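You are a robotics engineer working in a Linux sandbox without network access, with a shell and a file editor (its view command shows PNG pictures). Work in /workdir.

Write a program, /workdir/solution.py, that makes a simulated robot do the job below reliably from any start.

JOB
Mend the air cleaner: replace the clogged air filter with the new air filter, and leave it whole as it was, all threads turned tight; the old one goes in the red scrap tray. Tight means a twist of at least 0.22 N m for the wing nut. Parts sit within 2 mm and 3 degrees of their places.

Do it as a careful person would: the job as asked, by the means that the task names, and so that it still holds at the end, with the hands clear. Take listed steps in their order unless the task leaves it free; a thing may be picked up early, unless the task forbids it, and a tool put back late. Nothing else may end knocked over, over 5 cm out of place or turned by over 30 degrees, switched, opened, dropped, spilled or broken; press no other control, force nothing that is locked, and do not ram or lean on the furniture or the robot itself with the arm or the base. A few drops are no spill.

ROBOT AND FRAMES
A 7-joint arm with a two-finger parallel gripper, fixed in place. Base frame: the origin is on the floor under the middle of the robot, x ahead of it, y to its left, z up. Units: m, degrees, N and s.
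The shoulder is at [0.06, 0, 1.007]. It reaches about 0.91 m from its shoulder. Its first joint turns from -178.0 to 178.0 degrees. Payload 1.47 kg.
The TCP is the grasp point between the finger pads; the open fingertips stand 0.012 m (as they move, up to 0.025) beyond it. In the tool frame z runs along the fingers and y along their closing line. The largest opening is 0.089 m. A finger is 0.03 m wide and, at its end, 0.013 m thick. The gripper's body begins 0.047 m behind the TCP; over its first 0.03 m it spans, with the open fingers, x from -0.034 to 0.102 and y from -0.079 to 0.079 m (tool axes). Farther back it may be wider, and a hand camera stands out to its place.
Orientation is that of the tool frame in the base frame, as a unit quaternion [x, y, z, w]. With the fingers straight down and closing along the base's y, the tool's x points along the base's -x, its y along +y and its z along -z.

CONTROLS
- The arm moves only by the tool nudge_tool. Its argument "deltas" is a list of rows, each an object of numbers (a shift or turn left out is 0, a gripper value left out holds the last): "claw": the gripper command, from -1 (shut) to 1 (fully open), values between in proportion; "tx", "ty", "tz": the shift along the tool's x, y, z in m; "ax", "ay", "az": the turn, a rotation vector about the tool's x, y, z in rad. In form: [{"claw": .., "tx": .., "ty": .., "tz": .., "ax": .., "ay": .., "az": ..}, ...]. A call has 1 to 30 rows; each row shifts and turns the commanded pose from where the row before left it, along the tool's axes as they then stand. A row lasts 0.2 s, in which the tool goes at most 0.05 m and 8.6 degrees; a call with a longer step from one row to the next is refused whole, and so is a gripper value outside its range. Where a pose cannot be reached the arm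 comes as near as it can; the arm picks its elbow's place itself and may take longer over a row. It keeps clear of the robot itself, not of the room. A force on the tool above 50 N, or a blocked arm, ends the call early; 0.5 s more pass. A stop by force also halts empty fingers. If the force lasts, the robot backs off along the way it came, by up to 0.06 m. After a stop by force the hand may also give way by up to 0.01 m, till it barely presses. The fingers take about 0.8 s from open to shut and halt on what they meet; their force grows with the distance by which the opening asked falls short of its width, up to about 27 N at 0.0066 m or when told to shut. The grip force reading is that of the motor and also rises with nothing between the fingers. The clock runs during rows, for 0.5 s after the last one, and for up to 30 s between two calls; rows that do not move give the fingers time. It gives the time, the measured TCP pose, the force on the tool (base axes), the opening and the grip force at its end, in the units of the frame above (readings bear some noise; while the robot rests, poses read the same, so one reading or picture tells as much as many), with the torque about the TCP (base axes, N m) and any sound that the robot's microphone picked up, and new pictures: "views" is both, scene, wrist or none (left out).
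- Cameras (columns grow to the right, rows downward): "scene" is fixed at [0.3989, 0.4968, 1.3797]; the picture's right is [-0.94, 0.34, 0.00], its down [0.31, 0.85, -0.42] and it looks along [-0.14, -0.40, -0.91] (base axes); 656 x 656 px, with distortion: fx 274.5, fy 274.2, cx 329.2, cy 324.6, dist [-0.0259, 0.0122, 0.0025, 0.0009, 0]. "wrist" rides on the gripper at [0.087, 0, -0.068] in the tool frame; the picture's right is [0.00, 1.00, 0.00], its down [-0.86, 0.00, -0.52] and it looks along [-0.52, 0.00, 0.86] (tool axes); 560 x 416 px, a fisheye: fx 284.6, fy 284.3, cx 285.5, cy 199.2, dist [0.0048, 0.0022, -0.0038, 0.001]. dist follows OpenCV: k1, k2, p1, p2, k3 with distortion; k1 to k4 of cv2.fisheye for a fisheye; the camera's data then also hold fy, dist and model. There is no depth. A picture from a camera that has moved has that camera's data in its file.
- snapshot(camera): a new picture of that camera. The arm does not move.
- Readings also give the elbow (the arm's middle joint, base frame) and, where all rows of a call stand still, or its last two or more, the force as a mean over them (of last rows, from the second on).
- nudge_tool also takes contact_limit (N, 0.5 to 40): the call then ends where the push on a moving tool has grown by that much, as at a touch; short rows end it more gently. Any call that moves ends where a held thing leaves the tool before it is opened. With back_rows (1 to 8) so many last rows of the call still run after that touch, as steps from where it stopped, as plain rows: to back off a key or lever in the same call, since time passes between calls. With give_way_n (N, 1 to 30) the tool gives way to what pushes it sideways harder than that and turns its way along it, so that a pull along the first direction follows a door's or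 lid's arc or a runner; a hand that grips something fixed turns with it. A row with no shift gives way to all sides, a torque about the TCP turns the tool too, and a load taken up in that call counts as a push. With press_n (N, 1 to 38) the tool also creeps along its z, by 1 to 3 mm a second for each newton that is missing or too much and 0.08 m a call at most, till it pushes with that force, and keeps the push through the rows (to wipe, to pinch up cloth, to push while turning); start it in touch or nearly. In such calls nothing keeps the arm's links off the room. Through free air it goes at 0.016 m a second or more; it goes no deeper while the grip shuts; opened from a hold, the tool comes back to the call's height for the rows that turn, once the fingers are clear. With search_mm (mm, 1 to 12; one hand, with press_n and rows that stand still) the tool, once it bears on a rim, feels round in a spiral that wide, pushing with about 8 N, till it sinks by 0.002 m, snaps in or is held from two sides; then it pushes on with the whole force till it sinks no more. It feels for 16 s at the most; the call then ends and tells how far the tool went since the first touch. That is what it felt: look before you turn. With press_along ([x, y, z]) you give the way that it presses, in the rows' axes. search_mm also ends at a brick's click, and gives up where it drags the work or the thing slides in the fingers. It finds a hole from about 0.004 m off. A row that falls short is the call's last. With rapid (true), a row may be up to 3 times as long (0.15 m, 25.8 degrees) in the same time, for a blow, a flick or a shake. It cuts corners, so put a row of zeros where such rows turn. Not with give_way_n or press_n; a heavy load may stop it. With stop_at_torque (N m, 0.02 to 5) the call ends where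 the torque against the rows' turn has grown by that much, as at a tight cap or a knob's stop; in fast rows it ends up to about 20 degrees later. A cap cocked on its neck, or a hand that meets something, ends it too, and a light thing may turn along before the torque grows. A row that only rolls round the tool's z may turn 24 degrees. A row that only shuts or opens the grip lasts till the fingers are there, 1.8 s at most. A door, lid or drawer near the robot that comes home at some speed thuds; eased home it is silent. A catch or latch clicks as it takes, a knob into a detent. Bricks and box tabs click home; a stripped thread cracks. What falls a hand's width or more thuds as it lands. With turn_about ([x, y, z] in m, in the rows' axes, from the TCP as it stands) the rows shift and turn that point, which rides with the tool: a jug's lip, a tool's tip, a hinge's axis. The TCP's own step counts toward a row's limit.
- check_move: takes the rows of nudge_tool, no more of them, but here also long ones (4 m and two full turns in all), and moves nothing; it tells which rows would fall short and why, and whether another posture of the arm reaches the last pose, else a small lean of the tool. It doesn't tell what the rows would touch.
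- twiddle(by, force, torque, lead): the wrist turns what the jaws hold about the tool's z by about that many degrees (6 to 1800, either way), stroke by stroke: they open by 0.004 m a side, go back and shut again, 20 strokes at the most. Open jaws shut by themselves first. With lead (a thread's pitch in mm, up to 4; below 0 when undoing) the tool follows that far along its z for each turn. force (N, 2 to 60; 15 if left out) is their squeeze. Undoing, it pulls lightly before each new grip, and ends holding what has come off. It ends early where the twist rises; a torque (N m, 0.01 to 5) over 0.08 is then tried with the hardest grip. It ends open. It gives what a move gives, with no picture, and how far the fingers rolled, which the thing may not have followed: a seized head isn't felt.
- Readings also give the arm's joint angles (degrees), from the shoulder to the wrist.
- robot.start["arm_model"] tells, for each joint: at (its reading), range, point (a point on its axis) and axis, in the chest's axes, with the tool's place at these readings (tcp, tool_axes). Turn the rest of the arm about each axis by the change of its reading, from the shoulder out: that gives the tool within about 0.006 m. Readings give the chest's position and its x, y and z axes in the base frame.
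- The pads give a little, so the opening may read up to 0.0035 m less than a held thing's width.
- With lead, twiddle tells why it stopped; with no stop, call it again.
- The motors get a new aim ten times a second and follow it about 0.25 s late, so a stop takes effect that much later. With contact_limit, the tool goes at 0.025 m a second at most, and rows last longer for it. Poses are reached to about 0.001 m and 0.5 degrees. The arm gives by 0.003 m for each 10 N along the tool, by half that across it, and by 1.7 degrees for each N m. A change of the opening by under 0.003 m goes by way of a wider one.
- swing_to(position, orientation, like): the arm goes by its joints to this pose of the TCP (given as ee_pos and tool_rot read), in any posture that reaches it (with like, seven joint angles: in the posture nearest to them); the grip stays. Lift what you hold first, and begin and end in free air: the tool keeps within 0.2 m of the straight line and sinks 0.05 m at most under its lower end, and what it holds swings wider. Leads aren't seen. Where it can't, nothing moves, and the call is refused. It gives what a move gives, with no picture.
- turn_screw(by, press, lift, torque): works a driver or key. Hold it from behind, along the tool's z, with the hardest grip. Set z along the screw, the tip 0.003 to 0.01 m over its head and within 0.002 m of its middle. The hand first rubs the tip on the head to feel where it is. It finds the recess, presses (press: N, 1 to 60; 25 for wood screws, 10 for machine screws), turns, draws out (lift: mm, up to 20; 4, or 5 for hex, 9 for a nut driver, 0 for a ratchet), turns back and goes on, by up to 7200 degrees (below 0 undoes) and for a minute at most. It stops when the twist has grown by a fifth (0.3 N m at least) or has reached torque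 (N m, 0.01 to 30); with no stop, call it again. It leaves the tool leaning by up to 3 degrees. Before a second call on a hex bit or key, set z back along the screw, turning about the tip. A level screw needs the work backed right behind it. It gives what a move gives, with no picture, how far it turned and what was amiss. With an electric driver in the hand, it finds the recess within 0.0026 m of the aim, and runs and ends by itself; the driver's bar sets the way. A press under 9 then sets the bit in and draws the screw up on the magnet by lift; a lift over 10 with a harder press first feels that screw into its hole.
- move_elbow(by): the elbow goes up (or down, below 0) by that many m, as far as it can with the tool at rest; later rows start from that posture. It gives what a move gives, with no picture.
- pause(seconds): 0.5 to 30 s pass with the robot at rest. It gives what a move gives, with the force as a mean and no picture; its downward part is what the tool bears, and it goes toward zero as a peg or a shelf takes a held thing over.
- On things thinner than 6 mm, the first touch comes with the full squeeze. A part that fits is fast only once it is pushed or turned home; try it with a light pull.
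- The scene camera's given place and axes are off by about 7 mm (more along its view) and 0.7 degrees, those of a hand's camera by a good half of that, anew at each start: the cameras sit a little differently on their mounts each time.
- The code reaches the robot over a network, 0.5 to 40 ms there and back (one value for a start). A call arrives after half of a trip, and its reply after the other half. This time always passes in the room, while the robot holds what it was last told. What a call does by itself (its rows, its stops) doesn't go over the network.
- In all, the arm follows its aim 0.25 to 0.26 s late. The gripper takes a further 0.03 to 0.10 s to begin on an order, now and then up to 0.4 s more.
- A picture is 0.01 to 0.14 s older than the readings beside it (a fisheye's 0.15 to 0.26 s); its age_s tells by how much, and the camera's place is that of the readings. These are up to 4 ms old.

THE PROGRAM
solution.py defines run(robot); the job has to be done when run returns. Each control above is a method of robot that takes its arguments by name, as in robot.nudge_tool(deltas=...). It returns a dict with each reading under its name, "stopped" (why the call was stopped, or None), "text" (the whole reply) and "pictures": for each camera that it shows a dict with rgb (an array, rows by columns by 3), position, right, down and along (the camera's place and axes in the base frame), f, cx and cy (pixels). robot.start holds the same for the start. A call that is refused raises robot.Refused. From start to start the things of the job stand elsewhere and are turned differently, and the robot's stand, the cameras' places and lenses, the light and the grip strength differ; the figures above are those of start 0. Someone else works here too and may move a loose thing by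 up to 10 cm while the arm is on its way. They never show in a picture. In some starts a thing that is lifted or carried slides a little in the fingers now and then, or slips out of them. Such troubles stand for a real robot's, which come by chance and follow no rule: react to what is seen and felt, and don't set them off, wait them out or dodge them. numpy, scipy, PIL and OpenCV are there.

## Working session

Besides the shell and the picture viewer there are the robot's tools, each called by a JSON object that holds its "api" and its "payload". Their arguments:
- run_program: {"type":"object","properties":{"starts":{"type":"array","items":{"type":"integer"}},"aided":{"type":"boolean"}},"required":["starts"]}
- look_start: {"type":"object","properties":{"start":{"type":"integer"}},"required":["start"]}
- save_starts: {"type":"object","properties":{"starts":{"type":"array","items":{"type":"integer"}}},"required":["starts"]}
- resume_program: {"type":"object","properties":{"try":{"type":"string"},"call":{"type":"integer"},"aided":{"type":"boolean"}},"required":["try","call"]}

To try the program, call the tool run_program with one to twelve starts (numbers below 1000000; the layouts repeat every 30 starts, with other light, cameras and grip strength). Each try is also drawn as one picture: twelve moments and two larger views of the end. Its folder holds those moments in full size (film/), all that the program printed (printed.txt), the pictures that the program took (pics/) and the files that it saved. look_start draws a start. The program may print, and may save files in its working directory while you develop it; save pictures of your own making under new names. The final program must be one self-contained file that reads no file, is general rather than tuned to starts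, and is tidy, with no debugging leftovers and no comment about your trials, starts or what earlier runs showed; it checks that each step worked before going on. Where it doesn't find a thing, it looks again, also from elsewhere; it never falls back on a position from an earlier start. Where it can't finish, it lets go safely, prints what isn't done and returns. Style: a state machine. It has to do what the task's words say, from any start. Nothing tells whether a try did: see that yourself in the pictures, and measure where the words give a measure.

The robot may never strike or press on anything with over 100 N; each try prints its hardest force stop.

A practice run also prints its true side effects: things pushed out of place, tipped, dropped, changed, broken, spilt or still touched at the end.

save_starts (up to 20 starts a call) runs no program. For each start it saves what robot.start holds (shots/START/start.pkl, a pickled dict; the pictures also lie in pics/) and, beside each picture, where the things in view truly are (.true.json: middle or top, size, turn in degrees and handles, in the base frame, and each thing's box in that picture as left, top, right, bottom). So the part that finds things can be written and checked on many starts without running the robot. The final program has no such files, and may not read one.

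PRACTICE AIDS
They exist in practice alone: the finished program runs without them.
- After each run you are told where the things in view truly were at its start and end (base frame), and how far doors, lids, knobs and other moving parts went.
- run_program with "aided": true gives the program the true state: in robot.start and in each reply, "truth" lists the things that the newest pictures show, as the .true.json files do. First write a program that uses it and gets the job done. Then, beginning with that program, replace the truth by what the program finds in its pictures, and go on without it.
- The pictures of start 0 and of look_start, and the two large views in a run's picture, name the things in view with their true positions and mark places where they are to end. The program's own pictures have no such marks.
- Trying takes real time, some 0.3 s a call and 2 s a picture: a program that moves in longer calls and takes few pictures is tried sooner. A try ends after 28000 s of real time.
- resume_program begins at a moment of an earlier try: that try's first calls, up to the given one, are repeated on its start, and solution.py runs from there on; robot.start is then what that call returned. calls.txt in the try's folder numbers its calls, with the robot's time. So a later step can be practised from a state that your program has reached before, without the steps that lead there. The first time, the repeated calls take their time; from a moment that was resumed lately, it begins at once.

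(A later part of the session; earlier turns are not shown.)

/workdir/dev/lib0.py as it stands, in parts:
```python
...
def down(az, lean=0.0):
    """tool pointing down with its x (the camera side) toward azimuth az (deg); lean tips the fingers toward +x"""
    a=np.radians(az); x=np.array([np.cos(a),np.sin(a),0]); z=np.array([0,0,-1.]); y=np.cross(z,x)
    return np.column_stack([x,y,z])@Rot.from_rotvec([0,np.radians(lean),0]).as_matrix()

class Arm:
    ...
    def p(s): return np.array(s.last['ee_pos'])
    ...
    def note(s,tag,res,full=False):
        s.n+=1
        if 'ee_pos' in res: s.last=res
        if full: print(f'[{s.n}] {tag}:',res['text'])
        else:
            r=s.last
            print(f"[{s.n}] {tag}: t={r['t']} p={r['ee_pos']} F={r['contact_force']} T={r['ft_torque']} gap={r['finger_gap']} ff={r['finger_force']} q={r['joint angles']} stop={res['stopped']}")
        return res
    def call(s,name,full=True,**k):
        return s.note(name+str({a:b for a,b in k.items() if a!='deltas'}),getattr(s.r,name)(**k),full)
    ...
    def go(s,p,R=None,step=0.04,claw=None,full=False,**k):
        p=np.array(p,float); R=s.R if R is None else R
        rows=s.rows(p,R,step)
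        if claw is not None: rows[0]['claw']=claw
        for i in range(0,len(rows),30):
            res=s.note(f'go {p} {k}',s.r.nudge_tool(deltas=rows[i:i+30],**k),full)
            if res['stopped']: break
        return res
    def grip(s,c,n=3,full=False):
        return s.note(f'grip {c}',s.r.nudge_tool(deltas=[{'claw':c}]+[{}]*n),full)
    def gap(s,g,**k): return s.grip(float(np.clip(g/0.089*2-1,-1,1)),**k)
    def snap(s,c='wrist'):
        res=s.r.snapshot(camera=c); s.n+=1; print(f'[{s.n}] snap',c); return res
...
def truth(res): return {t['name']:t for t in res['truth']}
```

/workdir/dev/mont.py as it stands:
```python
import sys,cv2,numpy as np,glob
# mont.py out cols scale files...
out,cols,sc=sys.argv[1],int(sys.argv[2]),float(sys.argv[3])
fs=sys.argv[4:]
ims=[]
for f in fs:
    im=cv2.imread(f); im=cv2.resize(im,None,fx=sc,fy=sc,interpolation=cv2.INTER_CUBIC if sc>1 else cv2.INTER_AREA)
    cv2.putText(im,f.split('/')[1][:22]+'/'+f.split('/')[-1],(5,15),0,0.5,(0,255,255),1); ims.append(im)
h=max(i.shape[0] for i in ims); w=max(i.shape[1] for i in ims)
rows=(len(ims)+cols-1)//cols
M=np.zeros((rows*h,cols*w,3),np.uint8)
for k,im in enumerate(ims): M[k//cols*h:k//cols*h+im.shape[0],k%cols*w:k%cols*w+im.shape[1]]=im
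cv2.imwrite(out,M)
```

```bash
cd /workdir; cat runs/004_start0/printed.txt | grep -v -E '^(chest|elbow|tool_rot|joints allow)' | sed 's/q=\[.*\] stop/stop/' | cut -c1-170 | head -48; grep -E "wing nut|roll -180| up:" runs/004_start0/printed.txt | sed 's/q=\[.*\] stop/stop/'| cut -c1-150
```

```text
[1] go [0.585 0.23  0.885] {}: t=15.2 p=[0.5849, 0.2297, 0.8843] F=[-0.2, 0.4, -0.6] T=[0.0, 0.01, 0.02] gap=0.0305 ff=0.0 stop=None
[2] grip -0.8202247191011236: t=16.9 p=[0.5849, 0.2297, 0.8844] F=[-0.2, 0.0, 0.9] T=[-0.02, -0.02, 0.0] gap=0.008 ff=0.2 stop=None
[3] go [0.585 0.23  0.872] {'contact_limit': 2}: t: 19.8
ee_pos: [0.5849, 0.23, 0.8761]
contact_force: [0.4, -0.2, -0.2]
ft_torque: [0.0, -0.03, 0.01]
finger_gap: 0.008
finger_force: 0.3
joint angles: [62.7, 33.7, -47.6, 98.2, 28.0, 60.7, 95.5]
stopped in row 11: the force on the tool changed by as much as was asked; the commanded pose now lies on the row's line, as far along as the tool got
[4] go [0.5849 0.23   0.8771] {}: t=20.5 p=[0.5846, 0.23, 0.8769] F=[0.6, 0.8, -0.2] T=[0.02, -0.03, -0.01] gap=0.008 ff=0.1 stop=None
[5] grip -1: t: 22.0
ee_pos: [0.585, 0.2301, 0.877]
contact_force: [0.9, 0.6, 0.0]
mean force: [0.69, 0.01, -0.03]
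ft_torque: [0.02, -0.04, -0.04]
finger_gap: 0.0035
finger_force: 24.6
joint angles: [62.7, 33.7, -47.6, 98.2, 27.9, 60.8, 95.6]
[6] roll -5 {}: t=23.1 p=[0.585, 0.2301, 0.877] F=[0.1, -0.2, 0.4] T=[0.02, 0.05, -0.07] gap=0.0035 ff=24.6 stop=None
[7] roll -5 {}: t=24.2 p=[0.585, 0.2301, 0.8771] F=[0.2, -0.7, -0.6] T=[-0.02, -0.04, -0.02] gap=0.0035 ff=24.5 stop=None
[8] roll -5 {}: t=25.3 p=[0.585, 0.2301, 0.8771] F=[0.2, 0.7, 1.0] T=[0.0, 0.01, -0.02] gap=0.0032 ff=24.7 stop=None
[9] roll -5 {}: t=26.4 p=[0.5849, 0.23, 0.8771] F=[2.7, -0.4, -0.4] T=[0.05, -0.03, -0.02] gap=0.0032 ff=24.7 stop=None
[10] roll -5 {}: t=27.6 p=[0.585, 0.2301, 0.8771] F=[0.5, 0.4, -1.1] T=[0.03, -0.04, -0.02] gap=0.0032 ff=24.4 stop=None
[11] roll -5 {}: t=28.7 p=[0.585, 0.2301, 0.8771] F=[0.0, -1.0, -0.2] T=[0.0, -0.04, -0.03] gap=0.0032 ff=24.6 stop=None
[12] roll -150 {}: t: 30.8
ee_pos: [0.5852, 0.23, 0.8775]
contact_force: [0.5, -0.6, 3.0]
ft_torque: [-0.01, 0.0, -0.01]
finger_gap: 0.0038
finger_force: 24.6
joint angles: [37.2, 25.4, -15.8, 99.3, 8.0, 56.3, -72.1]
[13] grip 0.12359550561797761: t=32.1 p=[0.5847, 0.2302, 0.8768] F=[-0.2, 0.6, -0.7] T=[0.01, 0.02, 0.02] gap=0.0498 ff=0.0 stop=None
[14] roll 180 {}: t=34.5 p=[0.5843, 0.2303, 0.8772] F=[0.0, 0.0, -0.1] T=[0.01, -0.02, -0.01] gap=0.0498 ff=0.0 stop=None
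[15] grip -0.8202247191011236: t=35.6 p=[0.5842, 0.2305, 0.8773] F=[0.5, 0.0, 0.1] T=[0.03, -0.01, 0.0] gap=0.0081 ff=0.0 stop=None
[16] grip -1: t=36.6 p=[0.585, 0.2301, 0.8773] F=[3.1, -0.3, 0.3] T=[-0.03, -0.03, 0.02] gap=0.0034 ff=24.0 stop=None
[17] roll -180 {}: t=38.9 p=[0.585, 0.2298, 0.8778] F=[0.2, -0.8, 3.3] T=[-0.04, 0.06, -0.06] gap=0.0034 ff=24.8 stop=None
[18] snap wrist
{'name': 'wing nut', 'centre': [0.585, 0.23, 0.852], 'size': [0.038, 0.015, 0.018], 'yaw': -90.0, 'tilt': 0, 'foot_top_z': [0.843, 0.861]}
[19] up: t=40.0 p=[0.5849, 0.2298, 0.8778] F=[3.4, -1.2, 1.8] T=[-0.01, -0.05, -0.01] gap=0.0031 ff=23.8 stop=None
[20] grip 0.12359550561797761: t=41.2 p=[0.5847, 0.23, 0.8771] F=[1.3, 0.1, 0.1] T=[0.02, 0.01, -0.02] gap=0.0501 ff=0.1 stop=None
[21] roll 180 {}: t=43.5 p=[0.5855, 0.2298, 0.8774] F=[0.3, 0.0, -0.5] T=[0.0, -0.02, 0.0] gap=0.0501 ff=0.3 stop=None
[22] grip -0.8202247191011236: t=44.6 p=[0.5846, 0.2301, 0.8772] F=[1.1, -0.1, 0.0] T=[0.0, 0.01, -0.01] gap=0.0075 ff=0.0 stop=None
[23] grip -1: t=45.7 p=[0.585, 0.2301, 0.8772] F=[2.2, 0.8, 0.2] T=[0.02, -0.06, 0.02] gap=0.0032 ff=24.7 stop=None
[24] roll -180 {}: t=48.0 p=[0.585, 0.2302, 0.8777] F=[2.5, -0.3, 0.1] T=[0.08, -0.09, -0.01] gap=0.0038 ff=24.4 stop=None
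[25] up: t=49.1 p=[0.585, 0.2302, 0.8777] F=[2.8, 0.0, 0.5] T=[0.0, -0.03, -0.04] gap=0.0034 ff=25.0 stop=None
[26] grip 0.12359550561797761: t=50.3 p=[0.5846, 0.2301, 0.878] F=[0.0, 0.2, 0.5] T=[0.02, 0.02, -0.01] gap=0.0505 ff=0.0 stop=None
[27] roll 180 {}: t=52.7 p=[0.5845, 0.2305, 0.8776] F=[0.0, 0.8, 0.6] T=[-0.03, 0.02, -0.01] gap=0.0505 ff=0.0 stop=None
[17] roll -180 {}: t=38.9 p=[0.585, 0.2298, 0.8778] F=[0.2, -0.8, 3.3] T=[-0.04, 0.06, -0.06] gap=0.0034 ff=24.8 stop=None
{'name': 'wing nut', 'centre': [0.585, 0.23, 0.852], 'size': [0.038, 0.015, 0.018], 'yaw': -90.0, 'tilt': 0, 'foot_top_z': [0.843, 0.861]}
[19] up: t=40.0 p=[0.5849, 0.2298, 0.8778] F=[3.4, -1.2, 1.8] T=[-0.01, -0.05, -0.01] gap=0.0031 ff=23.8 stop=None
[24] roll -180 {}: t=48.0 p=[0.585, 0.2302, 0.8777] F=[2.5, -0.3, 0.1] T=[0.08, -0.09, -0.01] gap=0.0038 ff=24.4 stop=None
[25] up: t=49.1 p=[0.585, 0.2302, 0.8777] F=[2.8, 0.0, 0.5] T=[0.0, -0.03, -0.04] gap=0.0034 ff=25.0 stop=None
[30] roll -180 {}: t=57.3 p=[0.5848, 0.2296, 0.8778] F=[2.3, -0.7, 0.8] T=[-0.05, -0.06, -0.05] gap=0.0034 ff=24.5 stop=None
[31] up: t=58.4 p=[0.5848, 0.2296, 0.8778] F=[2.3, 0.2, 0.3] T=[0.03, -0.07, -0.03] gap=0.0032 ff=24.5 stop=None
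[36] roll -180 {}: t=66.6 p=[0.585, 0.2292, 0.8787] F=[1.3, -1.6, 0.9] T=[0.01, -0.05, -0.03] gap=0.0035 ff=24.9 stop=None
[37] up: t=67.7 p=[0.585, 0.2292, 0.8787] F=[1.7, -3.1, -0.6] T=[0.0, -0.03, -0.02] gap=0.0033 ff=24.1 stop=None
[42] roll -180 {}: t=76.3 p=[0.5852, 0.2298, 0.8792] F=[0.3, 0.7, 0.9] T=[-0.02, 0.0, -0.03] gap=0.0036 ff=24.5 stop=None
{'name': 'wing nut', 'centre': [0.585, 0.23, 0.854], 'size': [0.038, 0.015, 0.018], 'yaw': -90.0, 'tilt': 0, 'foot_top_z': [0.845, 0.863]}
[44] up: t=77.5 p=[0.5852, 0.2298, 0.8792] F=[-1.4, -0.1, -0.6] T=[-0.01, -0.03, -0.04] gap=0.0031 ff=24.6 stop=None
[49] roll -180 {}: t=85.9 p=[0.585, 0.23, 0.8795] F=[2.3, -1.2, 0.0] T=[0.0, -0.04, -0.04] gap=0.0033 ff=24.7 stop=None
[50] up: t=87.0 p=[0.585, 0.23, 0.8795] F=[3.8, 0.3, 0.6] T=[-0.03, -0.06, -0.03] gap=0.0033 ff=24.6 stop=None
[55] roll -180 {}: t=94.9 p=[0.5848, 0.2303, 0.8802] F=[4.0, 0.2, 0.4] T=[0.01, -0.06, -0.03] gap=0.0035 ff=24.9 stop=None
[56] up: t=96.0 p=[0.5848, 0.2303, 0.8802] F=[2.9, 0.0, 0.3] T=[0.01, -0.08, -0.03] gap=0.0031 ff=24.3 stop=None
[61] roll -180 {}: t=105.2 p=[0.5851, 0.2305, 0.8805] F=[1.0, 1.4, 2.8] T=[-0.06, -0.02, 0.01] gap=0.0036 ff=24.3 stop=None
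[62] up: t=106.3 p=[0.5851, 0.2305, 0.8805] F=[2.4, 2.2, 1.9] T=[-0.01, 0.0, -0.03] gap=0.0029 ff=24.5 stop=None
[67] roll -180 {}: t=114.5 p=[0.5849, 0.2303, 0.8807] F=[2.3, 1.7, 0.2] T=[0.0, -0.07, -0.07] gap=0.0038 ff=24.7 stop=None
{'name': 'wing nut', 'centre': [0.585, 0.23, 0.856], 'size': [0.038, 0.015, 0.018], 'yaw': -89.0, 'tilt': 0, 'foot_top_z': [0.847, 0.865]}
[69] up: t=115.6 p=[0.5849, 0.2303, 0.8807] F=[1.3, 1.9, 0.4] T=[-0.03, -0.01, 0.03] gap=0.0032 ff=24.4 stop=None
[74] roll -180 {}: t=123.4 p=[0.585, 0.2303, 0.8812] F=[1.2, 1.7, 1.1] T=[-0.03, -0.02, -0.05] gap=0.0036 ff=24.8 stop=None
[75] up: t=124.5 p=[0.585, 0.2303, 0.8812] F=[1.4, 2.5, 1.7] T=[0.02, -0.05, -0.03] gap=0.0032 ff=23.7 stop=None
[80] roll -180 {}: t=132.9 p=[0.5851, 0.23, 0.8822] F=[0.8, 0.3, 2.3] T=[-0.03, -0.04, -0.01] gap=0.0035 ff=24.1 stop=None
[81] up: t=134.0 p=[0.5849, 0.23, 0.8822] F=[2.2, 3.1, 0.2] T=[0.08, -0.03, -0.03] gap=0.0034 ff=24.9 stop=None
[86] roll -180 {}: t=142.0 p=[0.5846, 0.23, 0.8818] F=[0.6, 0.0, -0.1] T=[0.02, 0.01, 0.0] gap=0.0034 ff=24.5 stop=None
[87] up: t=143.1 p=[0.585, 0.2298, 0.8817] F=[0.7, -0.3, -0.5] T=[0.02, 0.0, 0.01] gap=0.0034 ff=24.2 stop=None
[92] roll -180 {}: t=151.1 p=[0.5847, 0.2301, 0.8827] F=[1.7, 1.7, 0.7] T=[0.02, -0.06, 0.02] gap=0.0035 ff=24.7 stop=None
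{'name': 'wing nut', 'centre': [0.585, 0.23, 0.857], 'size': [0.038, 0.015, 0.018], 'yaw': -90.0, 'tilt': 0, 'foot_top_z': [0.848, 0.866]}
[94] up: t=152.2 p=[0.5847, 0.23, 0.8828] F=[0.9, 3.3, -0.2] T=[0.1, -0.04, 0.03] gap=0.0035 ff=24.7 stop=None
[99] roll -180 {}: t=160.0 p=[0.5847, 0.2299, 0.8833] F=[1.2, 2.3, -0.3] T=[0.05, -0.06, -0.02] gap=0.0032 ff=24.6 stop=None
[100] up: t=161.1 p=[0.5847, 0.2299, 0.8832] F=[1.1, 0.8, -1.3] T=[0.04, -0.04, 0.01] gap=0.0032 ff=24.0 stop=None
```

```bash
cd /workdir; cat >> dev/lib0.py <<'E'
def roll(a,deg,step=20,dz=0,full=False,**k):
    n=int(np.ceil(abs(deg)/step))
    rows=[dict(az=float(np.radians(deg)/n),**({'tz':dz/n} if dz else {})) for _ in range(n)]
    return a.note(f'roll {deg} {k}',a.r.nudge_tool(deltas=rows,**k),full)
def tz(a,d,n=3,**k):
    r=a.note(f'tz {d}',a.r.nudge_tool(deltas=[{'tz':d}]+[{}]*n,**k)); print('   mean',r.get('mean force')); return r
E
cat > dev/e3.py <<'E'
def run(robot):
    a=Arm(robot)
    c=np.array([.585,.23]); yaw=-90
    for k in range(10):
        r=tz(a,-0.0015)
        if r['mean force'][2]>-1.5: break
        tz(a,0.001,0)
        a.gap(0.05,n=0)
        roll(a,180)
        a.grip(-1,n=0)
        roll(a,-180)
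    print('strokes',k)
    r=a.snap(); print(truth(r).get('wing nut'))
    a.go(a.p+[0,0,0.03],step=0.005)
    r=a.snap(); print(truth(r).get('wing nut'))
    a.go([.47,.30,a.p[2]]); a.go([.47,.30,0.79])
    r=a.snap(); print(truth(r).get('wing nut'))
    a.go([.47,.30,0.765],step=0.002,contact_limit=2)
    a.gap(0.03)
    a.go([.47,.30,0.81]);r=a.snap(); print(truth(r).get('wing nut'))
    a.gap(0.089)
    a.go([.47,.30,0.9]); a.go([*c,0.9]); a.snap()
    a.gap(0.06); a.go([*c,0.86]); a.snap()
    a.go([*c,0.85],step=0.002,contact_limit=3)
    a.grip(-1,full=True); a.snap()
    a.go([*c,0.87],step=0.003,full=True); a.snap()
    a.go([*c,0.95],step=0.01,full=True); r=a.snap(); a.snap('scene')
    a.call('pause',seconds=2)
    for k,v in truth(r).items(): print(v)
E
cat dev/lib0.py dev/e3.py > solution.py
```

```text
(no output)
```

{"api": "resume_program", "payload": {"try": "runs/004_start0", "call": 100, "aided": true}}

```text
start 0: the program ran to its end; ended at 179 s after 27 calls; force stops 0; side effects: ac cover is still touched; picture: runs/005_start0/film.png
truly, at the start (base frame, m): new air filter middle [0.506, 0.442, 0.775], turned -76.0 degrees; air cleaner cover middle [0.585, 0.23, 0.814], turned -90.0 degrees; wing nut middle [0.585, 0.23, 0.851], turned -90.0 degrees; scrap top [0.591, 0.022, 0.744], turned -82.0 degrees
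truly, at the end (base frame, m): new air filter middle [0.506, 0.442, 0.775], turned -76.0 degrees; air cleaner cover middle [0.586, 0.231, 0.912], turned -90.0 degrees; wing nut middle [0.586, 0.231, 0.948], turned 90.0 degrees; clogged air filter middle [0.585, 0.23, 0.789], turned -90.0 degrees; scrap top [0.591, 0.022, 0.744], turned -82.0 degrees; air cleaner leaflet middle [0.793, 0.235, 0.873], turned -90.0 degrees; red scrap tray middle [0.591, 0.022, 0.756], turned -82.0 degrees; short socket wrench middle [0.65, 0.62, 0.807], turned 0.0 degrees; oil plunger middle [0.52, 0.594, 0.756], turned -90.0 degrees
_torque: [-0.02, -0.01, -0.05]
finger_gap: 0.0374
finger_force: 26.9
joint angles: [59.7, 32.7, -43.3, 99.2, 25.8, 58.5, 96.8]
elbow: [0.1864, 0.1437, 1.237]
joints allow a turn about the tool's z of: [90.0, -290.0]
chest position: [-0.0001, 0.0, 1.007]
chest axes: [[1.0, 0.0, 0.0], [0.0, 1.0, 0.0], [0.0, 0.0, 1.0]]
[23] snap wrist
[24] go [0.585 0.23  0.95 ] {}: t: 176.5
ee_pos: [0.5859, 0.2303, 0.9503]
tool_rot: [0.709, -0.705, 0.0, 0.0]
contact_force: [0.7, 0.0, 0.0]
ft_torque: [-0.01, 0.01, -0.03]
finger_gap: 0.0374
finger_force: 27.0
joint angles: [60.2, 27.4, -45.6, 92.0, 20.6, 69.3, 100.1]
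elbow: [0.1765, 0.1274, 1.2489]
joints allow a turn about the tool's z of: [90.0, -290.0]
chest position: [-0.0001, 0.0, 1.007]
chest axes: [[1.0, 0.0, 0.0], [0.0, 1.0, 0.0], [0.0, 0.0, 1.0]]
[25] snap wrist
[26] snap scene
[27] pause{'seconds': 2}: t: 179.1
ee_pos: [0.5859, 0.2302, 0.9499]
tool_rot: [0.709, -0.705, 0.0, 0.0]
contact_force: [-0.1, 0.2, -0.7]
mean force: [0.13, 0.12, -0.95]
ft_torque: [-0.03, 0.05, 0.0]
finger_gap: 0.0374
finger_force: 26.9
joint angles: [60.2, 27.4, -45.6, 92.1, 20.6, 69.2, 100.1]
elbow: [0.1765, 0.1274, 1.2489]
chest position: [-0.0001, 0.0, 1.007]
chest axes: [[1.0, 0.0, 0.0], [0.0, 1.0, 0.0], [0.0, 0.0, 1.0]]
{'name': 'new air filter', 'centre': [0.506, 0.442, 0.775], 'size': [0.057, 0.057, 0.07], 'yaw': -76.0, 'tilt': 0, 'foot_top_z': [0.74, 0.81]}
{'name': 'air cleaner cover', 'centre': [0.586, 0.231, 0.912], 'size': [0.104, 0.104, 0.055], 'yaw': -90.0, 'tilt': 0, 'foot_top_z': [0.885, 0.94]}
{'name': 'wing nut', 'centre': [0.586, 0.231, 0.949], 'size': [0.038, 0.015, 0.018], 'yaw': 90.0, 'tilt': 0, 'foot_top_z': [0.94, 0.958]}
{'name': 'clogged air filter', 'centre': [0.585, 0.23, 0.789], 'size': [0.057, 0.057, 0.07], 'yaw': -90.0, 'tilt': 0, 'foot_top_z': [0.754, 0.824]}
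{'name': 'scrap', 'top': [0.591, 0.022, 0.744], 'size': [0.119, 0.154], 'yaw': -82.0}
{'name': 'air cleaner leaflet', 'centre': [0.793, 0.235, 0.873], 'size': [0.42, 0.193, 0.265], 'yaw': -90.0, 'tilt': 0, 'foot_top_z': [0.74, 1.005]}
{'name': 'red scrap tray', 'centre': [0.591, 0.022, 0.756], 'size': [0.125, 0.16, 0.032], 'yaw': -82.0, 'tilt': 0, 'foot_top_z': [0.74, 0.772]}
{'name': 'short socket wrench', 'centre': [0.65, 0.62, 0.807], 'size': [0.014, 0.1, 0.126], 'yaw': 0.0, 'tilt': 0, 'foot_top_z': [0.744, 0.87]}
{'name': 'oil plunger', 'centre': [0.52, 0.594, 0.756], 'size': [0.015, 0.015, 0.022], 'yaw': -90.0, 'tilt': 0, 'foot_top_z': [0.745, 0.767]}
```

```bash
cd /workdir; cat runs/005_start0/printed.txt | grep -v -E '^(chest|elbow|tool_rot|joints allow)' | sed 's/q=\[.*\] stop/stop/' | cut -c1-200 | head -24; python3 dev/mont.py /tmp/m.png 3 1.15 $(ls runs/005_start0/pics/*wrist.png | tail -9)
```

```text
[1] tz -0.0015: t=148.6 p=[0.5848, 0.2302, 0.8834] F=[-0.3, 0.4, -0.6] T=[0.01, 0.01, 0.02] gap=0.0089 ff=0.2 stop=None
   mean [-0.01, 0.0, 0.18]
strokes 0
[2] snap wrist
{'name': 'wing nut', 'centre': [0.585, 0.23, 0.857], 'size': [0.038, 0.015, 0.018], 'yaw': 90.0, 'tilt': 0, 'foot_top_z': [0.848, 0.866]}
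[3] go [0.5848 0.2302 0.9134] {}: t=150.6 p=[0.5844, 0.2298, 0.914] F=[-0.4, 0.3, 0.0] T=[0.0, -0.02, 0.01] gap=0.0089 ff=0.0 stop=None
[4] snap wrist
{'name': 'wing nut', 'centre': [0.585, 0.23, 0.857], 'size': [0.038, 0.015, 0.018], 'yaw': 90.0, 'tilt': 0, 'foot_top_z': [0.848, 0.866]}
[5] go [0.47  0.3   0.914] {}: t=151.9 p=[0.4698, 0.2998, 0.9131] F=[-0.8, -0.5, -0.4] T=[0.04, -0.02, 0.03] gap=0.0089 ff=0.1 stop=None
[6] go [0.47 0.3  0.79] {}: t=153.3 p=[0.47, 0.3005, 0.7907] F=[0.3, -0.4, 0.2] T=[-0.02, 0.0, -0.02] gap=0.0089 ff=0.0 stop=None
[7] snap wrist
{'name': 'wing nut', 'centre': [0.585, 0.23, 0.857], 'size': [0.038, 0.015, 0.018], 'yaw': 90.0, 'tilt': 0, 'foot_top_z': [0.848, 0.866]}
[8] go [0.47  0.3   0.765] {'contact_limit': 2}: t=156.8 p=[0.4705, 0.3008, 0.7651] F=[-0.7, 0.5, 0.2] T=[-0.02, 0.05, 0.01] gap=0.0089 ff=0.1 stop=stopped in row 13: the force on the tool changed by 
[9] grip -0.3258426966292135: t=158.5 p=[0.4705, 0.3008, 0.7651] F=[0.2, 0.1, 0.0] T=[0.03, -0.01, 0.02] gap=0.0302 ff=0.0 stop=None
[10] go [0.47 0.3  0.81] {}: t=160.2 p=[0.471, 0.3004, 0.8103] F=[0.0, 0.4, 0.4] T=[-0.04, -0.03, 0.03] gap=0.0302 ff=0.1 stop=None
[11] snap wrist
{'name': 'wing nut', 'centre': [0.585, 0.23, 0.857], 'size': [0.038, 0.015, 0.018], 'yaw': 90.0, 'tilt': 0, 'foot_top_z': [0.848, 0.866]}
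[12] grip 1.0: t=162.1 p=[0.471, 0.3003, 0.8101] F=[0.2, -0.3, 0.3] T=[-0.01, -0.03, -0.01] gap=0.0884 ff=0.2 stop=None
[13] go [0.47 0.3  0.9 ] {}: t=163.2 p=[0.469, 0.2991, 0.8998] F=[-0.1, 0.1, -0.4] T=[-0.03, -0.04, 0.01] gap=0.0884 ff=0.0 stop=None
[14] go [0.585 0.23  0.9  ] {}: t=164.6 p=[0.5844, 0.2309, 0.9] F=[1.0, 0.5, 0.4] T=[-0.07, -0.04, -0.01] gap=0.0884 ff=0.0 stop=None
[15] snap wrist
[16] grip 0.348314606741573: t=166.3 p=[0.5848, 0.2307, 0.8997] F=[0.3, 0.6, 0.3] T=[-0.01, 0.01, 0.0] gap=0.0604 ff=0.0 stop=None
[17] go [0.585 0.23  0.86 ] {}: t=167.8 p=[0.5843, 0.23, 0.8606] F=[0.1, -0.3, 0.8] T=[-0.03, 0.04, -0.02] gap=0.0604 ff=0.1 stop=None
[18] snap wrist
```

View /tmp/m.png

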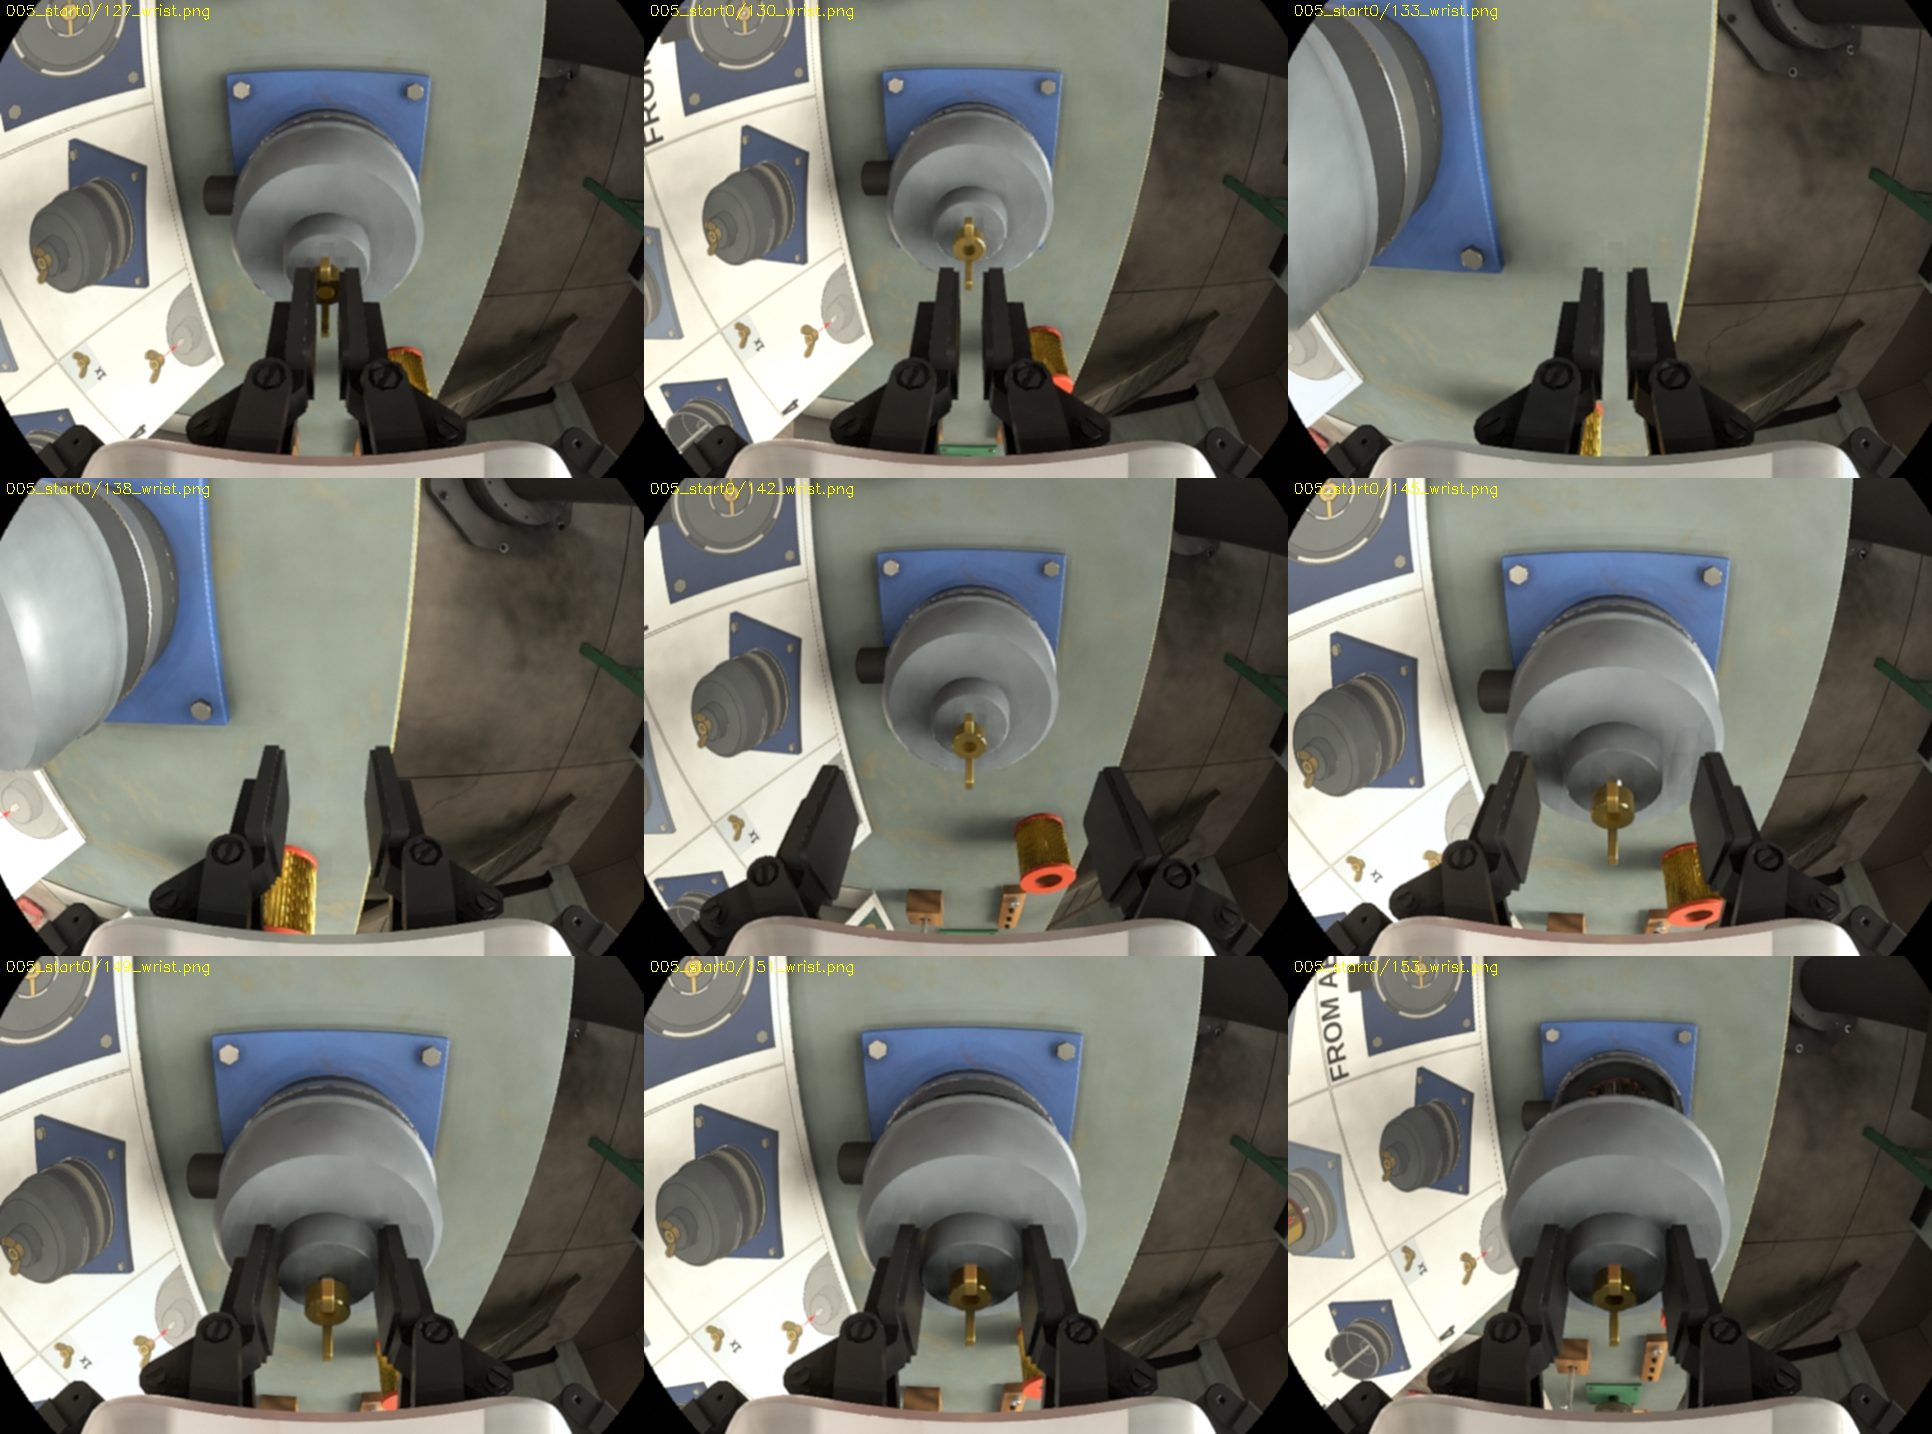

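```bash
cd /workdir; tail -2 runs/004_start0/calls.txt; cat > dev/e4.py <<'E'
def show(a,*names,c='wrist'):
    r=a.snap(c)
    for n in names: print('   ',truth(r).get(n))
def run(robot):
    a=Arm(robot)
    c=np.array([.585,.23]); yaw=-90
    tz(a,-0.0015)
    show(a,'wing nut')
    a.go(a.p+[0,0,0.03],step=0.005)
    show(a,'wing nut')
    a.go([.48,.23,a.p[2]],down(180)); a.go([.48,.23,0.79])
    show(a,'wing nut')
    a.go([.48,.23,0.765],step=0.002,contact_limit=2)
    a.gap(0.03)
    a.go([.48,.23,0.81]); show(a,'wing nut')
    a.gap(0.089); show(a,'wing nut')
    a.go([.48,.23,0.9]); a.go([*c,0.9],down(90)); a.snap()
    a.gap(0.06); a.go([*c,0.86]); a.snap()
    a.go([*c,0.84],step=0.002,contact_limit=3)
    a.go(a.p+[0,0,0.003])
    a.grip(-1); a.snap()
    a.go([*c,0.87],step=0.003)
    a.go([*c,0.95],step=0.01); a.snap()
    a.go([.62,.39,0.95]); a.go([.62,.39,0.82]); a.snap()
    a.go([.62,.39,0.79],step=0.002,contact_limit=3); 
    a.gap(0.089);  a.go([.62,.39,0.85]); show(a,'air cleaner cover')
    a.go([.62,.39,0.93]); a.snap(); a.go([*c,0.93]); show(a,'clogged air filter'); 
    a.go([*c,0.87]); a.snap()
    a.go([*c,0.825],step=0.01); a.snap()
    a.grip(-1); a.snap()
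    for i in range(5): tz(a,-0.002)
    a.go([*c,0.96],step=0.01); a.snap(); a.call('pause',seconds=2,full=False); print(a.last['mean force'])
    a.go([.591,.022,0.96]); a.go([.591,.022,0.84]); a.snap()
    a.go([.591,.022,0.80],step=0.002,contact_limit=3); a.gap(0.089)
    a.go([.591,.022,0.93]); show(a,'clogged air filter'); 
    a.go([*c,0.93]); a.snap();a.go([c[0],c[1]-0.05,0.90]); a.snap()
    a.go([*c,0.9]); a.grip(-1);  a.snap(); a.go([*c,0.865],step=0.002,contact_limit=2);a.go([*c,0.9]); a.gap(0.089)
    a.go([.506,.442,0.9]); show(a,'new air filter'); a.snap('scene')
E
cat dev/lib0.py dev/e4.py > solution.py
```

```text
109 160.0 s nudge_tool
110 161.1 s nudge_tool
```

{"api": "resume_program", "payload": {"try": "runs/004_start0", "call": 110, "aided": true}}

```text
start 0: the program ran to its end; ended at 247 s after 71 calls; force stops 0; side effects: none; picture: runs/006_start0/film.png
truly, at the start (base frame, m): new air filter middle [0.506, 0.442, 0.775], turned -76.0 degrees; air cleaner cover middle [0.585, 0.23, 0.814], turned -90.0 degrees; wing nut middle [0.585, 0.23, 0.851], turned -90.0 degrees; scrap top [0.591, 0.022, 0.744], turned -82.0 degrees
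truly, at the end (base frame, m): new air filter middle [0.506, 0.442, 0.775], turned -76.0 degrees; air cleaner cover middle [0.621, 0.391, 0.768], turned -90.0 degrees; wing nut middle [0.481, 0.23, 0.749], turned -180.0 degrees; clogged air filter middle [0.591, 0.022, 0.779], turned -90.0 degrees; oil plunger middle [0.52, 0.594, 0.756], turned -90.0 degrees; rotor screw middle [0.52, 0.632, 0.755], turned -90.0 degrees; short socket wrench middle [0.65, 0.62, 0.807], turned 0.0 degrees; rotor screw middle [0.52, 0.668, 0.755], turned -90.0 degrees; rotor screw middle [0.52, 0.704, 0.755], turned -90.0 degrees; air cleaner leaflet middle [0.793, 0.235, 0.873], turned -90.0 degrees
44.5, -94.9] stop=stopped in row 16: the force on the tool changed by as much as was asked; the commanded pose now lies on the row's line, as far along as the tool got
[56] grip 1.0: t=230.4 p=[0.5913, 0.0219, 0.8149] F=[0.5, -0.1, -0.5] T=[0.0, -0.03, -0.02] gap=0.0885 ff=0.0 q=[18.8, 24.2, -17.6, 112.9, 10.1, 44.5, -94.9] stop=None
[57] go [0.591 0.022 0.93 ] {}: t=231.5 p=[0.5904, 0.0222, 0.9305] F=[-0.4, -0.1, -1.1] T=[-0.01, 0.03, 0.02] gap=0.0885 ff=0.1 q=[19.4, 14.2, -18.6, 106.2, 5.1, 60.5, -91.4] stop=None
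[58] snap wrist
    {'name': 'clogged air filter', 'centre': [0.591, 0.022, 0.779], 'size': [0.057, 0.057, 0.07], 'yaw': -90.0, 'tilt': 0, 'foot_top_z': [0.744, 0.814]}
[59] go [0.585 0.23  0.93 ] {}: t=234.0 p=[0.5869, 0.2284, 0.9299] F=[-0.2, 0.4, 0.3] T=[-0.03, 0.01, 0.01] gap=0.0885 ff=0.0 q=[34.0, 22.1, -12.5, 94.7, 5.2, 63.7, -69.9] stop=None
[60] snap wrist
[61] go [0.585 0.18  0.9  ] {}: t=235.7 p=[0.5838, 0.1809, 0.9005] F=[-0.1, 0.4, 0.5] T=[-0.01, -0.03, 0.0] gap=0.0885 ff=0.1 q=[30.8, 20.0, -13.3, 102.8, 5.3, 57.8, -74.6] stop=None
[62] snap wrist
[63] go [0.585 0.23  0.9  ] {}: t=236.6 p=[0.5855, 0.2299, 0.9003] F=[0.7, -0.1, 0.3] T=[0.01, 0.01, 0.01] gap=0.0885 ff=0.0 q=[33.3, 23.7, -11.3, 97.4, 5.1, 59.5, -69.7] stop=None
[64] grip -1: t=238.8 p=[0.5851, 0.2303, 0.9002] F=[-0.7, -0.2, -0.2] T=[-0.03, -0.01, 0.0] gap=0.0001 ff=19.6 q=[33.4, 23.6, -11.3, 97.5, 5.1, 59.5, -69.6] stop=None
[65] snap wrist
[66] go [0.585 0.23  0.865] {'contact_limit': 2}: t=242.4 p=[0.5854, 0.2311, 0.8733] F=[-0.8, 0.7, -0.6] T=[-0.01, 0.03, 0.0] gap=0.0001 ff=19.3 q=[33.0, 25.5, -10.8, 99.2, 5.5, 55.8, -69.9] stop=stopped in row 16: the force on the tool changed by as much as was asked; the commanded pose now lies on the row's line, as far along as the tool got
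[67] go [0.585 0.23  0.9  ] {}: t=243.3 p=[0.5851, 0.2292, 0.9] F=[-0.6, 0.9, 0.9] T=[-0.01, 0.02, 0.01] gap=0.0001 ff=20.3 q=[32.8, 23.4, -10.8, 97.8, 4.9, 59.3, -69.6] stop=None
[68] grip 1.0: t=245.4 p=[0.5851, 0.2293, 0.9001] F=[0.0, 0.0, 0.3] T=[-0.03, 0.0, 0.01] gap=0.0886 ff=0.1 q=[32.8, 23.4, -10.8, 97.7, 4.9, 59.3, -69.6] stop=None
[69] go [0.506 0.442 0.9  ] {}: t=247.1 p=[0.5065, 0.4414, 0.901] F=[0.1, -0.3, -1.1] T=[0.02, 0.04, -0.03] gap=0.0886 ff=0.1 q=[47.3, 34.3, -3.5, 80.2, 2.0, 65.6, -46.3] stop=None
[70] snap wrist
    {'name': 'new air filter', 'centre': [0.506, 0.442, 0.775], 'size': [0.057, 0.057, 0.07], 'yaw': -76.0, 'tilt': 0, 'foot_top_z': [0.74, 0.81]}
[71] snap scene
```

```bash
cd /workdir; cat runs/006_start0/printed.txt | grep -v -E 'snap' | sed 's/q=\[.*\] stop/stop/; s/T=\[[^]]*\]//; s/stop=None//; s/: the force on.*//; s/.size.*, .yaw/yaw/' | cut -c1-150 | head -64; ls runs/006_start0/pics/*wrist.png | tail -20 > /tmp/l; python3 dev/mont.py /tmp/m.png 4 0.9 $(cat /tmp/l)
```

```text
[1] tz -0.0015: t=161.9 p=[0.5845, 0.2295, 0.8845] F=[0.0, 0.0, 0.4]  gap=0.0037 ff=25.0 
   mean [0.12, 0.11, 0.03]
    {'name': 'wing nut', 'centre': [0.584, 0.229, 0.859], yaw': 90.0, 'tilt': 0, 'foot_top_z': [0.85, 0.868]}
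[3] go [0.5845 0.2295 0.9145] {}: t=163.9 p=[0.5838, 0.2295, 0.915] F=[0.0, -0.6, 0.1]  gap=0.0037 ff=24.1 
    {'name': 'wing nut', 'centre': [0.584, 0.229, 0.89], yaw': 90.0, 'tilt': 0, 'foot_top_z': [0.881, 0.899]}
[5] go [0.48  0.23  0.915] {}: t=166.8 p=[0.4804, 0.2297, 0.9147] F=[0.8, 0.1, 0.6]  gap=0.0037 ff=23.8 
[6] go [0.48 0.23 0.79] {}: t=168.1 p=[0.4811, 0.23, 0.7904] F=[-0.4, -0.1, -0.2]  gap=0.0037 ff=24.3 
    {'name': 'wing nut', 'centre': [0.482, 0.23, 0.765], yaw': -180.0, 'tilt': 0, 'foot_top_z': [0.756, 0.774]}
[8] go [0.48  0.23  0.765] {'contact_limit': 2}: t=170.6 p=[0.4798, 0.2295, 0.7742] F=[-0.9, 0.4, 0.3]  gap=0.0037 ff=24.0 stop=stopped in row 10
[9] grip -0.3258426966292135: t=172.3 p=[0.4798, 0.2295, 0.7742] F=[0.4, 0.9, -0.3]  gap=0.0302 ff=0.1 
[10] go [0.48 0.23 0.81] {}: t=173.2 p=[0.4801, 0.2306, 0.8098] F=[0.0, -0.4, 0.4]  gap=0.0302 ff=0.2 
    {'name': 'wing nut', 'centre': [0.481, 0.23, 0.749], yaw': -180.0, 'tilt': 0, 'foot_top_z': [0.74, 0.758]}
[12] grip 1.0: t=175.2 p=[0.4801, 0.2306, 0.8098] F=[-0.4, 0.0, -0.2]  gap=0.0883 ff=0.1 
    {'name': 'wing nut', 'centre': [0.481, 0.23, 0.749], yaw': -180.0, 'tilt': 0, 'foot_top_z': [0.74, 0.758]}
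[14] go [0.48 0.23 0.9 ] {}: t=176.3 p=[0.4788, 0.2293, 0.8998] F=[0.0, 0.2, 0.2]  gap=0.0883 ff=0.0 
[15] go [0.585 0.23  0.9  ] {}: t=179.2 p=[0.5858, 0.2304, 0.9012] F=[0.1, 0.7, 0.3]  gap=0.0883 ff=0.2 
[17] grip 0.348314606741573: t=181.0 p=[0.5857, 0.2302, 0.901] F=[0.4, 0.4, -0.7]  gap=0.0596 ff=0.0 
[18] go [0.585 0.23  0.86 ] {}: t=181.9 p=[0.5858, 0.2306, 0.8601] F=[-0.1, -0.1, 0.6]  gap=0.0596 ff=0.1 
[20] go [0.585 0.23  0.84 ] {'contact_limit': 3}: t=184.2 p=[0.585, 0.23, 0.8493] F=[-0.6, 0.3, 0.1]  gap=0.0596 ff=0.0 stop=stopped in row 9
[21] go [0.585  0.23   0.8523] {}: t=185.0 p=[0.5848, 0.23, 0.8522] F=[-1.1, 0.4, 0.1]  gap=0.0596 ff=0.0 
[22] grip -1: t=186.8 p=[0.585, 0.23, 0.8525] F=[-0.2, -0.3, 4.4]  gap=0.0372 ff=26.8 
[24] go [0.585 0.23  0.87 ] {}: t=188.6 p=[0.5847, 0.2292, 0.8697] F=[-0.9, -0.7, -0.3]  gap=0.0372 ff=26.5 
[25] go [0.585 0.23  0.95 ] {}: t=190.9 p=[0.5846, 0.231, 0.9495] F=[0.2, 0.0, -1.1]  gap=0.0372 ff=26.3 
[27] go [0.62 0.39 0.95] {}: t=192.4 p=[0.6212, 0.3903, 0.9502] F=[0.1, 0.2, -0.2]  gap=0.0372 ff=27.0 
[28] go [0.62 0.39 0.82] {}: t=194.5 p=[0.6189, 0.3904, 0.8208] F=[0.4, -0.5, -0.8]  gap=0.0372 ff=26.8 
[30] go [0.62 0.39 0.79] {'contact_limit': 3}: t=197.3 p=[0.6213, 0.3904, 0.8055] F=[0.4, 0.3, 0.6]  gap=0.0372 ff=26.4 stop=stopped in row 11
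[31] grip 1.0: t=199.0 p=[0.6211, 0.3903, 0.8052] F=[0.1, 1.0, -0.8]  gap=0.0887 ff=0.1 
[32] go [0.62 0.39 0.85] {}: t=199.9 p=[0.619, 0.3903, 0.8492] F=[-0.7, 0.3, 0.5]  gap=0.0887 ff=0.0 
    {'name': 'air cleaner cover', 'centre': [0.621, 0.391, 0.768], yaw': -90.0, 'tilt': 0, 'foot_top_z': [0.74, 0.795]}
[34] go [0.62 0.39 0.93] {}: t=201.8 p=[0.6194, 0.3899, 0.9302] F=[0.5, -0.3, 0.3]  gap=0.0887 ff=0.0 
[36] go [0.585 0.23  0.93 ] {}: t=204.1 p=[0.5856, 0.2306, 0.9311] F=[0.0, -0.3, -0.5]  gap=0.0887 ff=0.0 
    {'name': 'clogged air filter', 'centre': [0.585, 0.23, 0.789], yaw': -90.0, 'tilt': 0, 'foot_top_z': [0.754, 0.824]}
[38] go [0.585 0.23  0.87 ] {}: t=205.2 p=[0.5848, 0.2301, 0.8696] F=[0.0, 0.6, -0.8]  gap=0.0887 ff=0.0 
[40] go [0.585 0.23  0.825] {}: t=206.8 p=[0.5854, 0.23, 0.8245] F=[-0.7, 0.0, -0.7]  gap=0.0887 ff=0.1 
[42] grip -1: t=208.9 p=[0.5853, 0.2298, 0.8253] F=[-0.6, 0.2, 0.9]  gap=0.0568 ff=26.6 
[44] tz -0.002: t=211.0 p=[0.5849, 0.2293, 0.8268] F=[0.2, 0.2, -0.8]  gap=0.0568 ff=26.9 
   mean [0.02, 0.13, -0.79]
[45] tz -0.002: t=212.3 p=[0.585, 0.2293, 0.8285] F=[0.0, 0.5, -0.2]  gap=0.0568 ff=26.9 
   mean [0.01, 0.37, -0.45]
[46] tz -0.002: t=213.6 p=[0.5849, 0.2293, 0.8315] F=[-0.2, 0.0, -1.0]  gap=0.0568 ff=26.5 
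   mean [0.24, 0.03, -0.69]
[47] tz -0.002: t=214.9 p=[0.5851, 0.2292, 0.8333] F=[-0.2, 0.3, -1.4]  gap=0.0568 ff=27.0 
   mean [-0.23, 0.15, -0.55]
[48] tz -0.002: t=216.2 p=[0.5848, 0.2292, 0.8347] F=[0.0, -0.1, -0.7]  gap=0.0568 ff=26.9 
   mean [-0.14, 0.22, -0.52]
[49] go [0.585 0.23  0.96 ] {}: t=219.3 p=[0.5854, 0.2301, 0.9596] F=[-0.2, 0.0, -1.0]  gap=0.0568 ff=26.5 
[51] pause{'seconds': 2}: t=221.9 p=[0.5853, 0.2302, 0.9593] F=[-0.2, -1.4, -0.2]  gap=0.0568 ff=26.9 
[0.04, -0.13, -0.5]
[52] go [0.591 0.022 0.96 ] {}: t=223.6 p=[0.5892, 0.0221, 0.9605] F=[-0.1, 0.0, -0.8]  gap=0.0568 ff=27.3 
[53] go [0.591 0.022 0.84 ] {}: t=224.9 p=[0.5926, 0.0216, 0.8408] F=[1.0, 0.6, -0.5]  gap=0.0568 ff=26.3 
[55] go [0.591 0.022 0.8  ] {'contact_limit': 3}: t=228.7 p=[0.5913, 0.0219, 0.8149] F=[-0.1, -0.8, 1.1]  gap=0.0568 ff=26.4 stop=stopped in row 16
[56] grip 1.0: t=230.4 p=[0.5913, 0.0219, 0.8149] F=[0.5, -0.1, -0.5]  gap=0.0885 ff=0.0 
[57] go [0.591 0.022 0.93 ] {}: t=231.5 p=[0.5904, 0.0222, 0.9305] F=[-0.4, -0.1, -1.1]  gap=0.0885 ff=0.1 
    {'name': 'clogged air filter', 'centre': [0.591, 0.022, 0.779], yaw': -90.0, 'tilt': 0, 'foot_top_z': [0.744, 0.814]}
[59] go [0.585 0.23  0.93 ] {}: t=234.0 p=[0.5869, 0.2284, 0.9299] F=[-0.2, 0.4, 0.3]  gap=0.0885 ff=0.0 
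[61] go [0.585 0.18  0.9  ] {}: t=235.7 p=[0.5838, 0.1809, 0.9005] F=[-0.1, 0.4, 0.5]  gap=0.0885 ff=0.1 
[63] go [0.585 0.23  0.9  ] {}: t=236.6 p=[0.5855, 0.2299, 0.9003] F=[0.7, -0.1, 0.3]  gap=0.0885 ff=0.0 
[64] grip -1: t=238.8 p=[0.5851, 0.2303, 0.9002] F=[-0.7, -0.2, -0.2]  gap=0.0001 ff=19.6 
[66] go [0.585 0.23  0.865] {'contact_limit': 2}: t=242.4 p=[0.5854, 0.2311, 0.8733] F=[-0.8, 0.7, -0.6]  gap=0.0001 ff=19.3 stop=stopped in row 16
[67] go [0.585 0.23  0.9  ] {}: t=243.3 p=[0.5851, 0.2292, 0.9] F=[-0.6, 0.9, 0.9]  gap=0.0001 ff=20.3 
[68] grip 1.0: t=245.4 p=[0.5851, 0.2293, 0.9001] F=[0.0, 0.0, 0.3]  gap=0.0886 ff=0.1 
[69] go [0.506 0.442 0.9  ] {}: t=247.1 p=[0.5065, 0.4414, 0.901] F=[0.1, -0.3, -1.1]  gap=0.0886 ff=0.1 
    {'name': 'new air filter', 'centre': [0.506, 0.442, 0.775], yaw': -76.0, 'tilt': 0, 'foot_top_z': [0.74, 0.81]}
```

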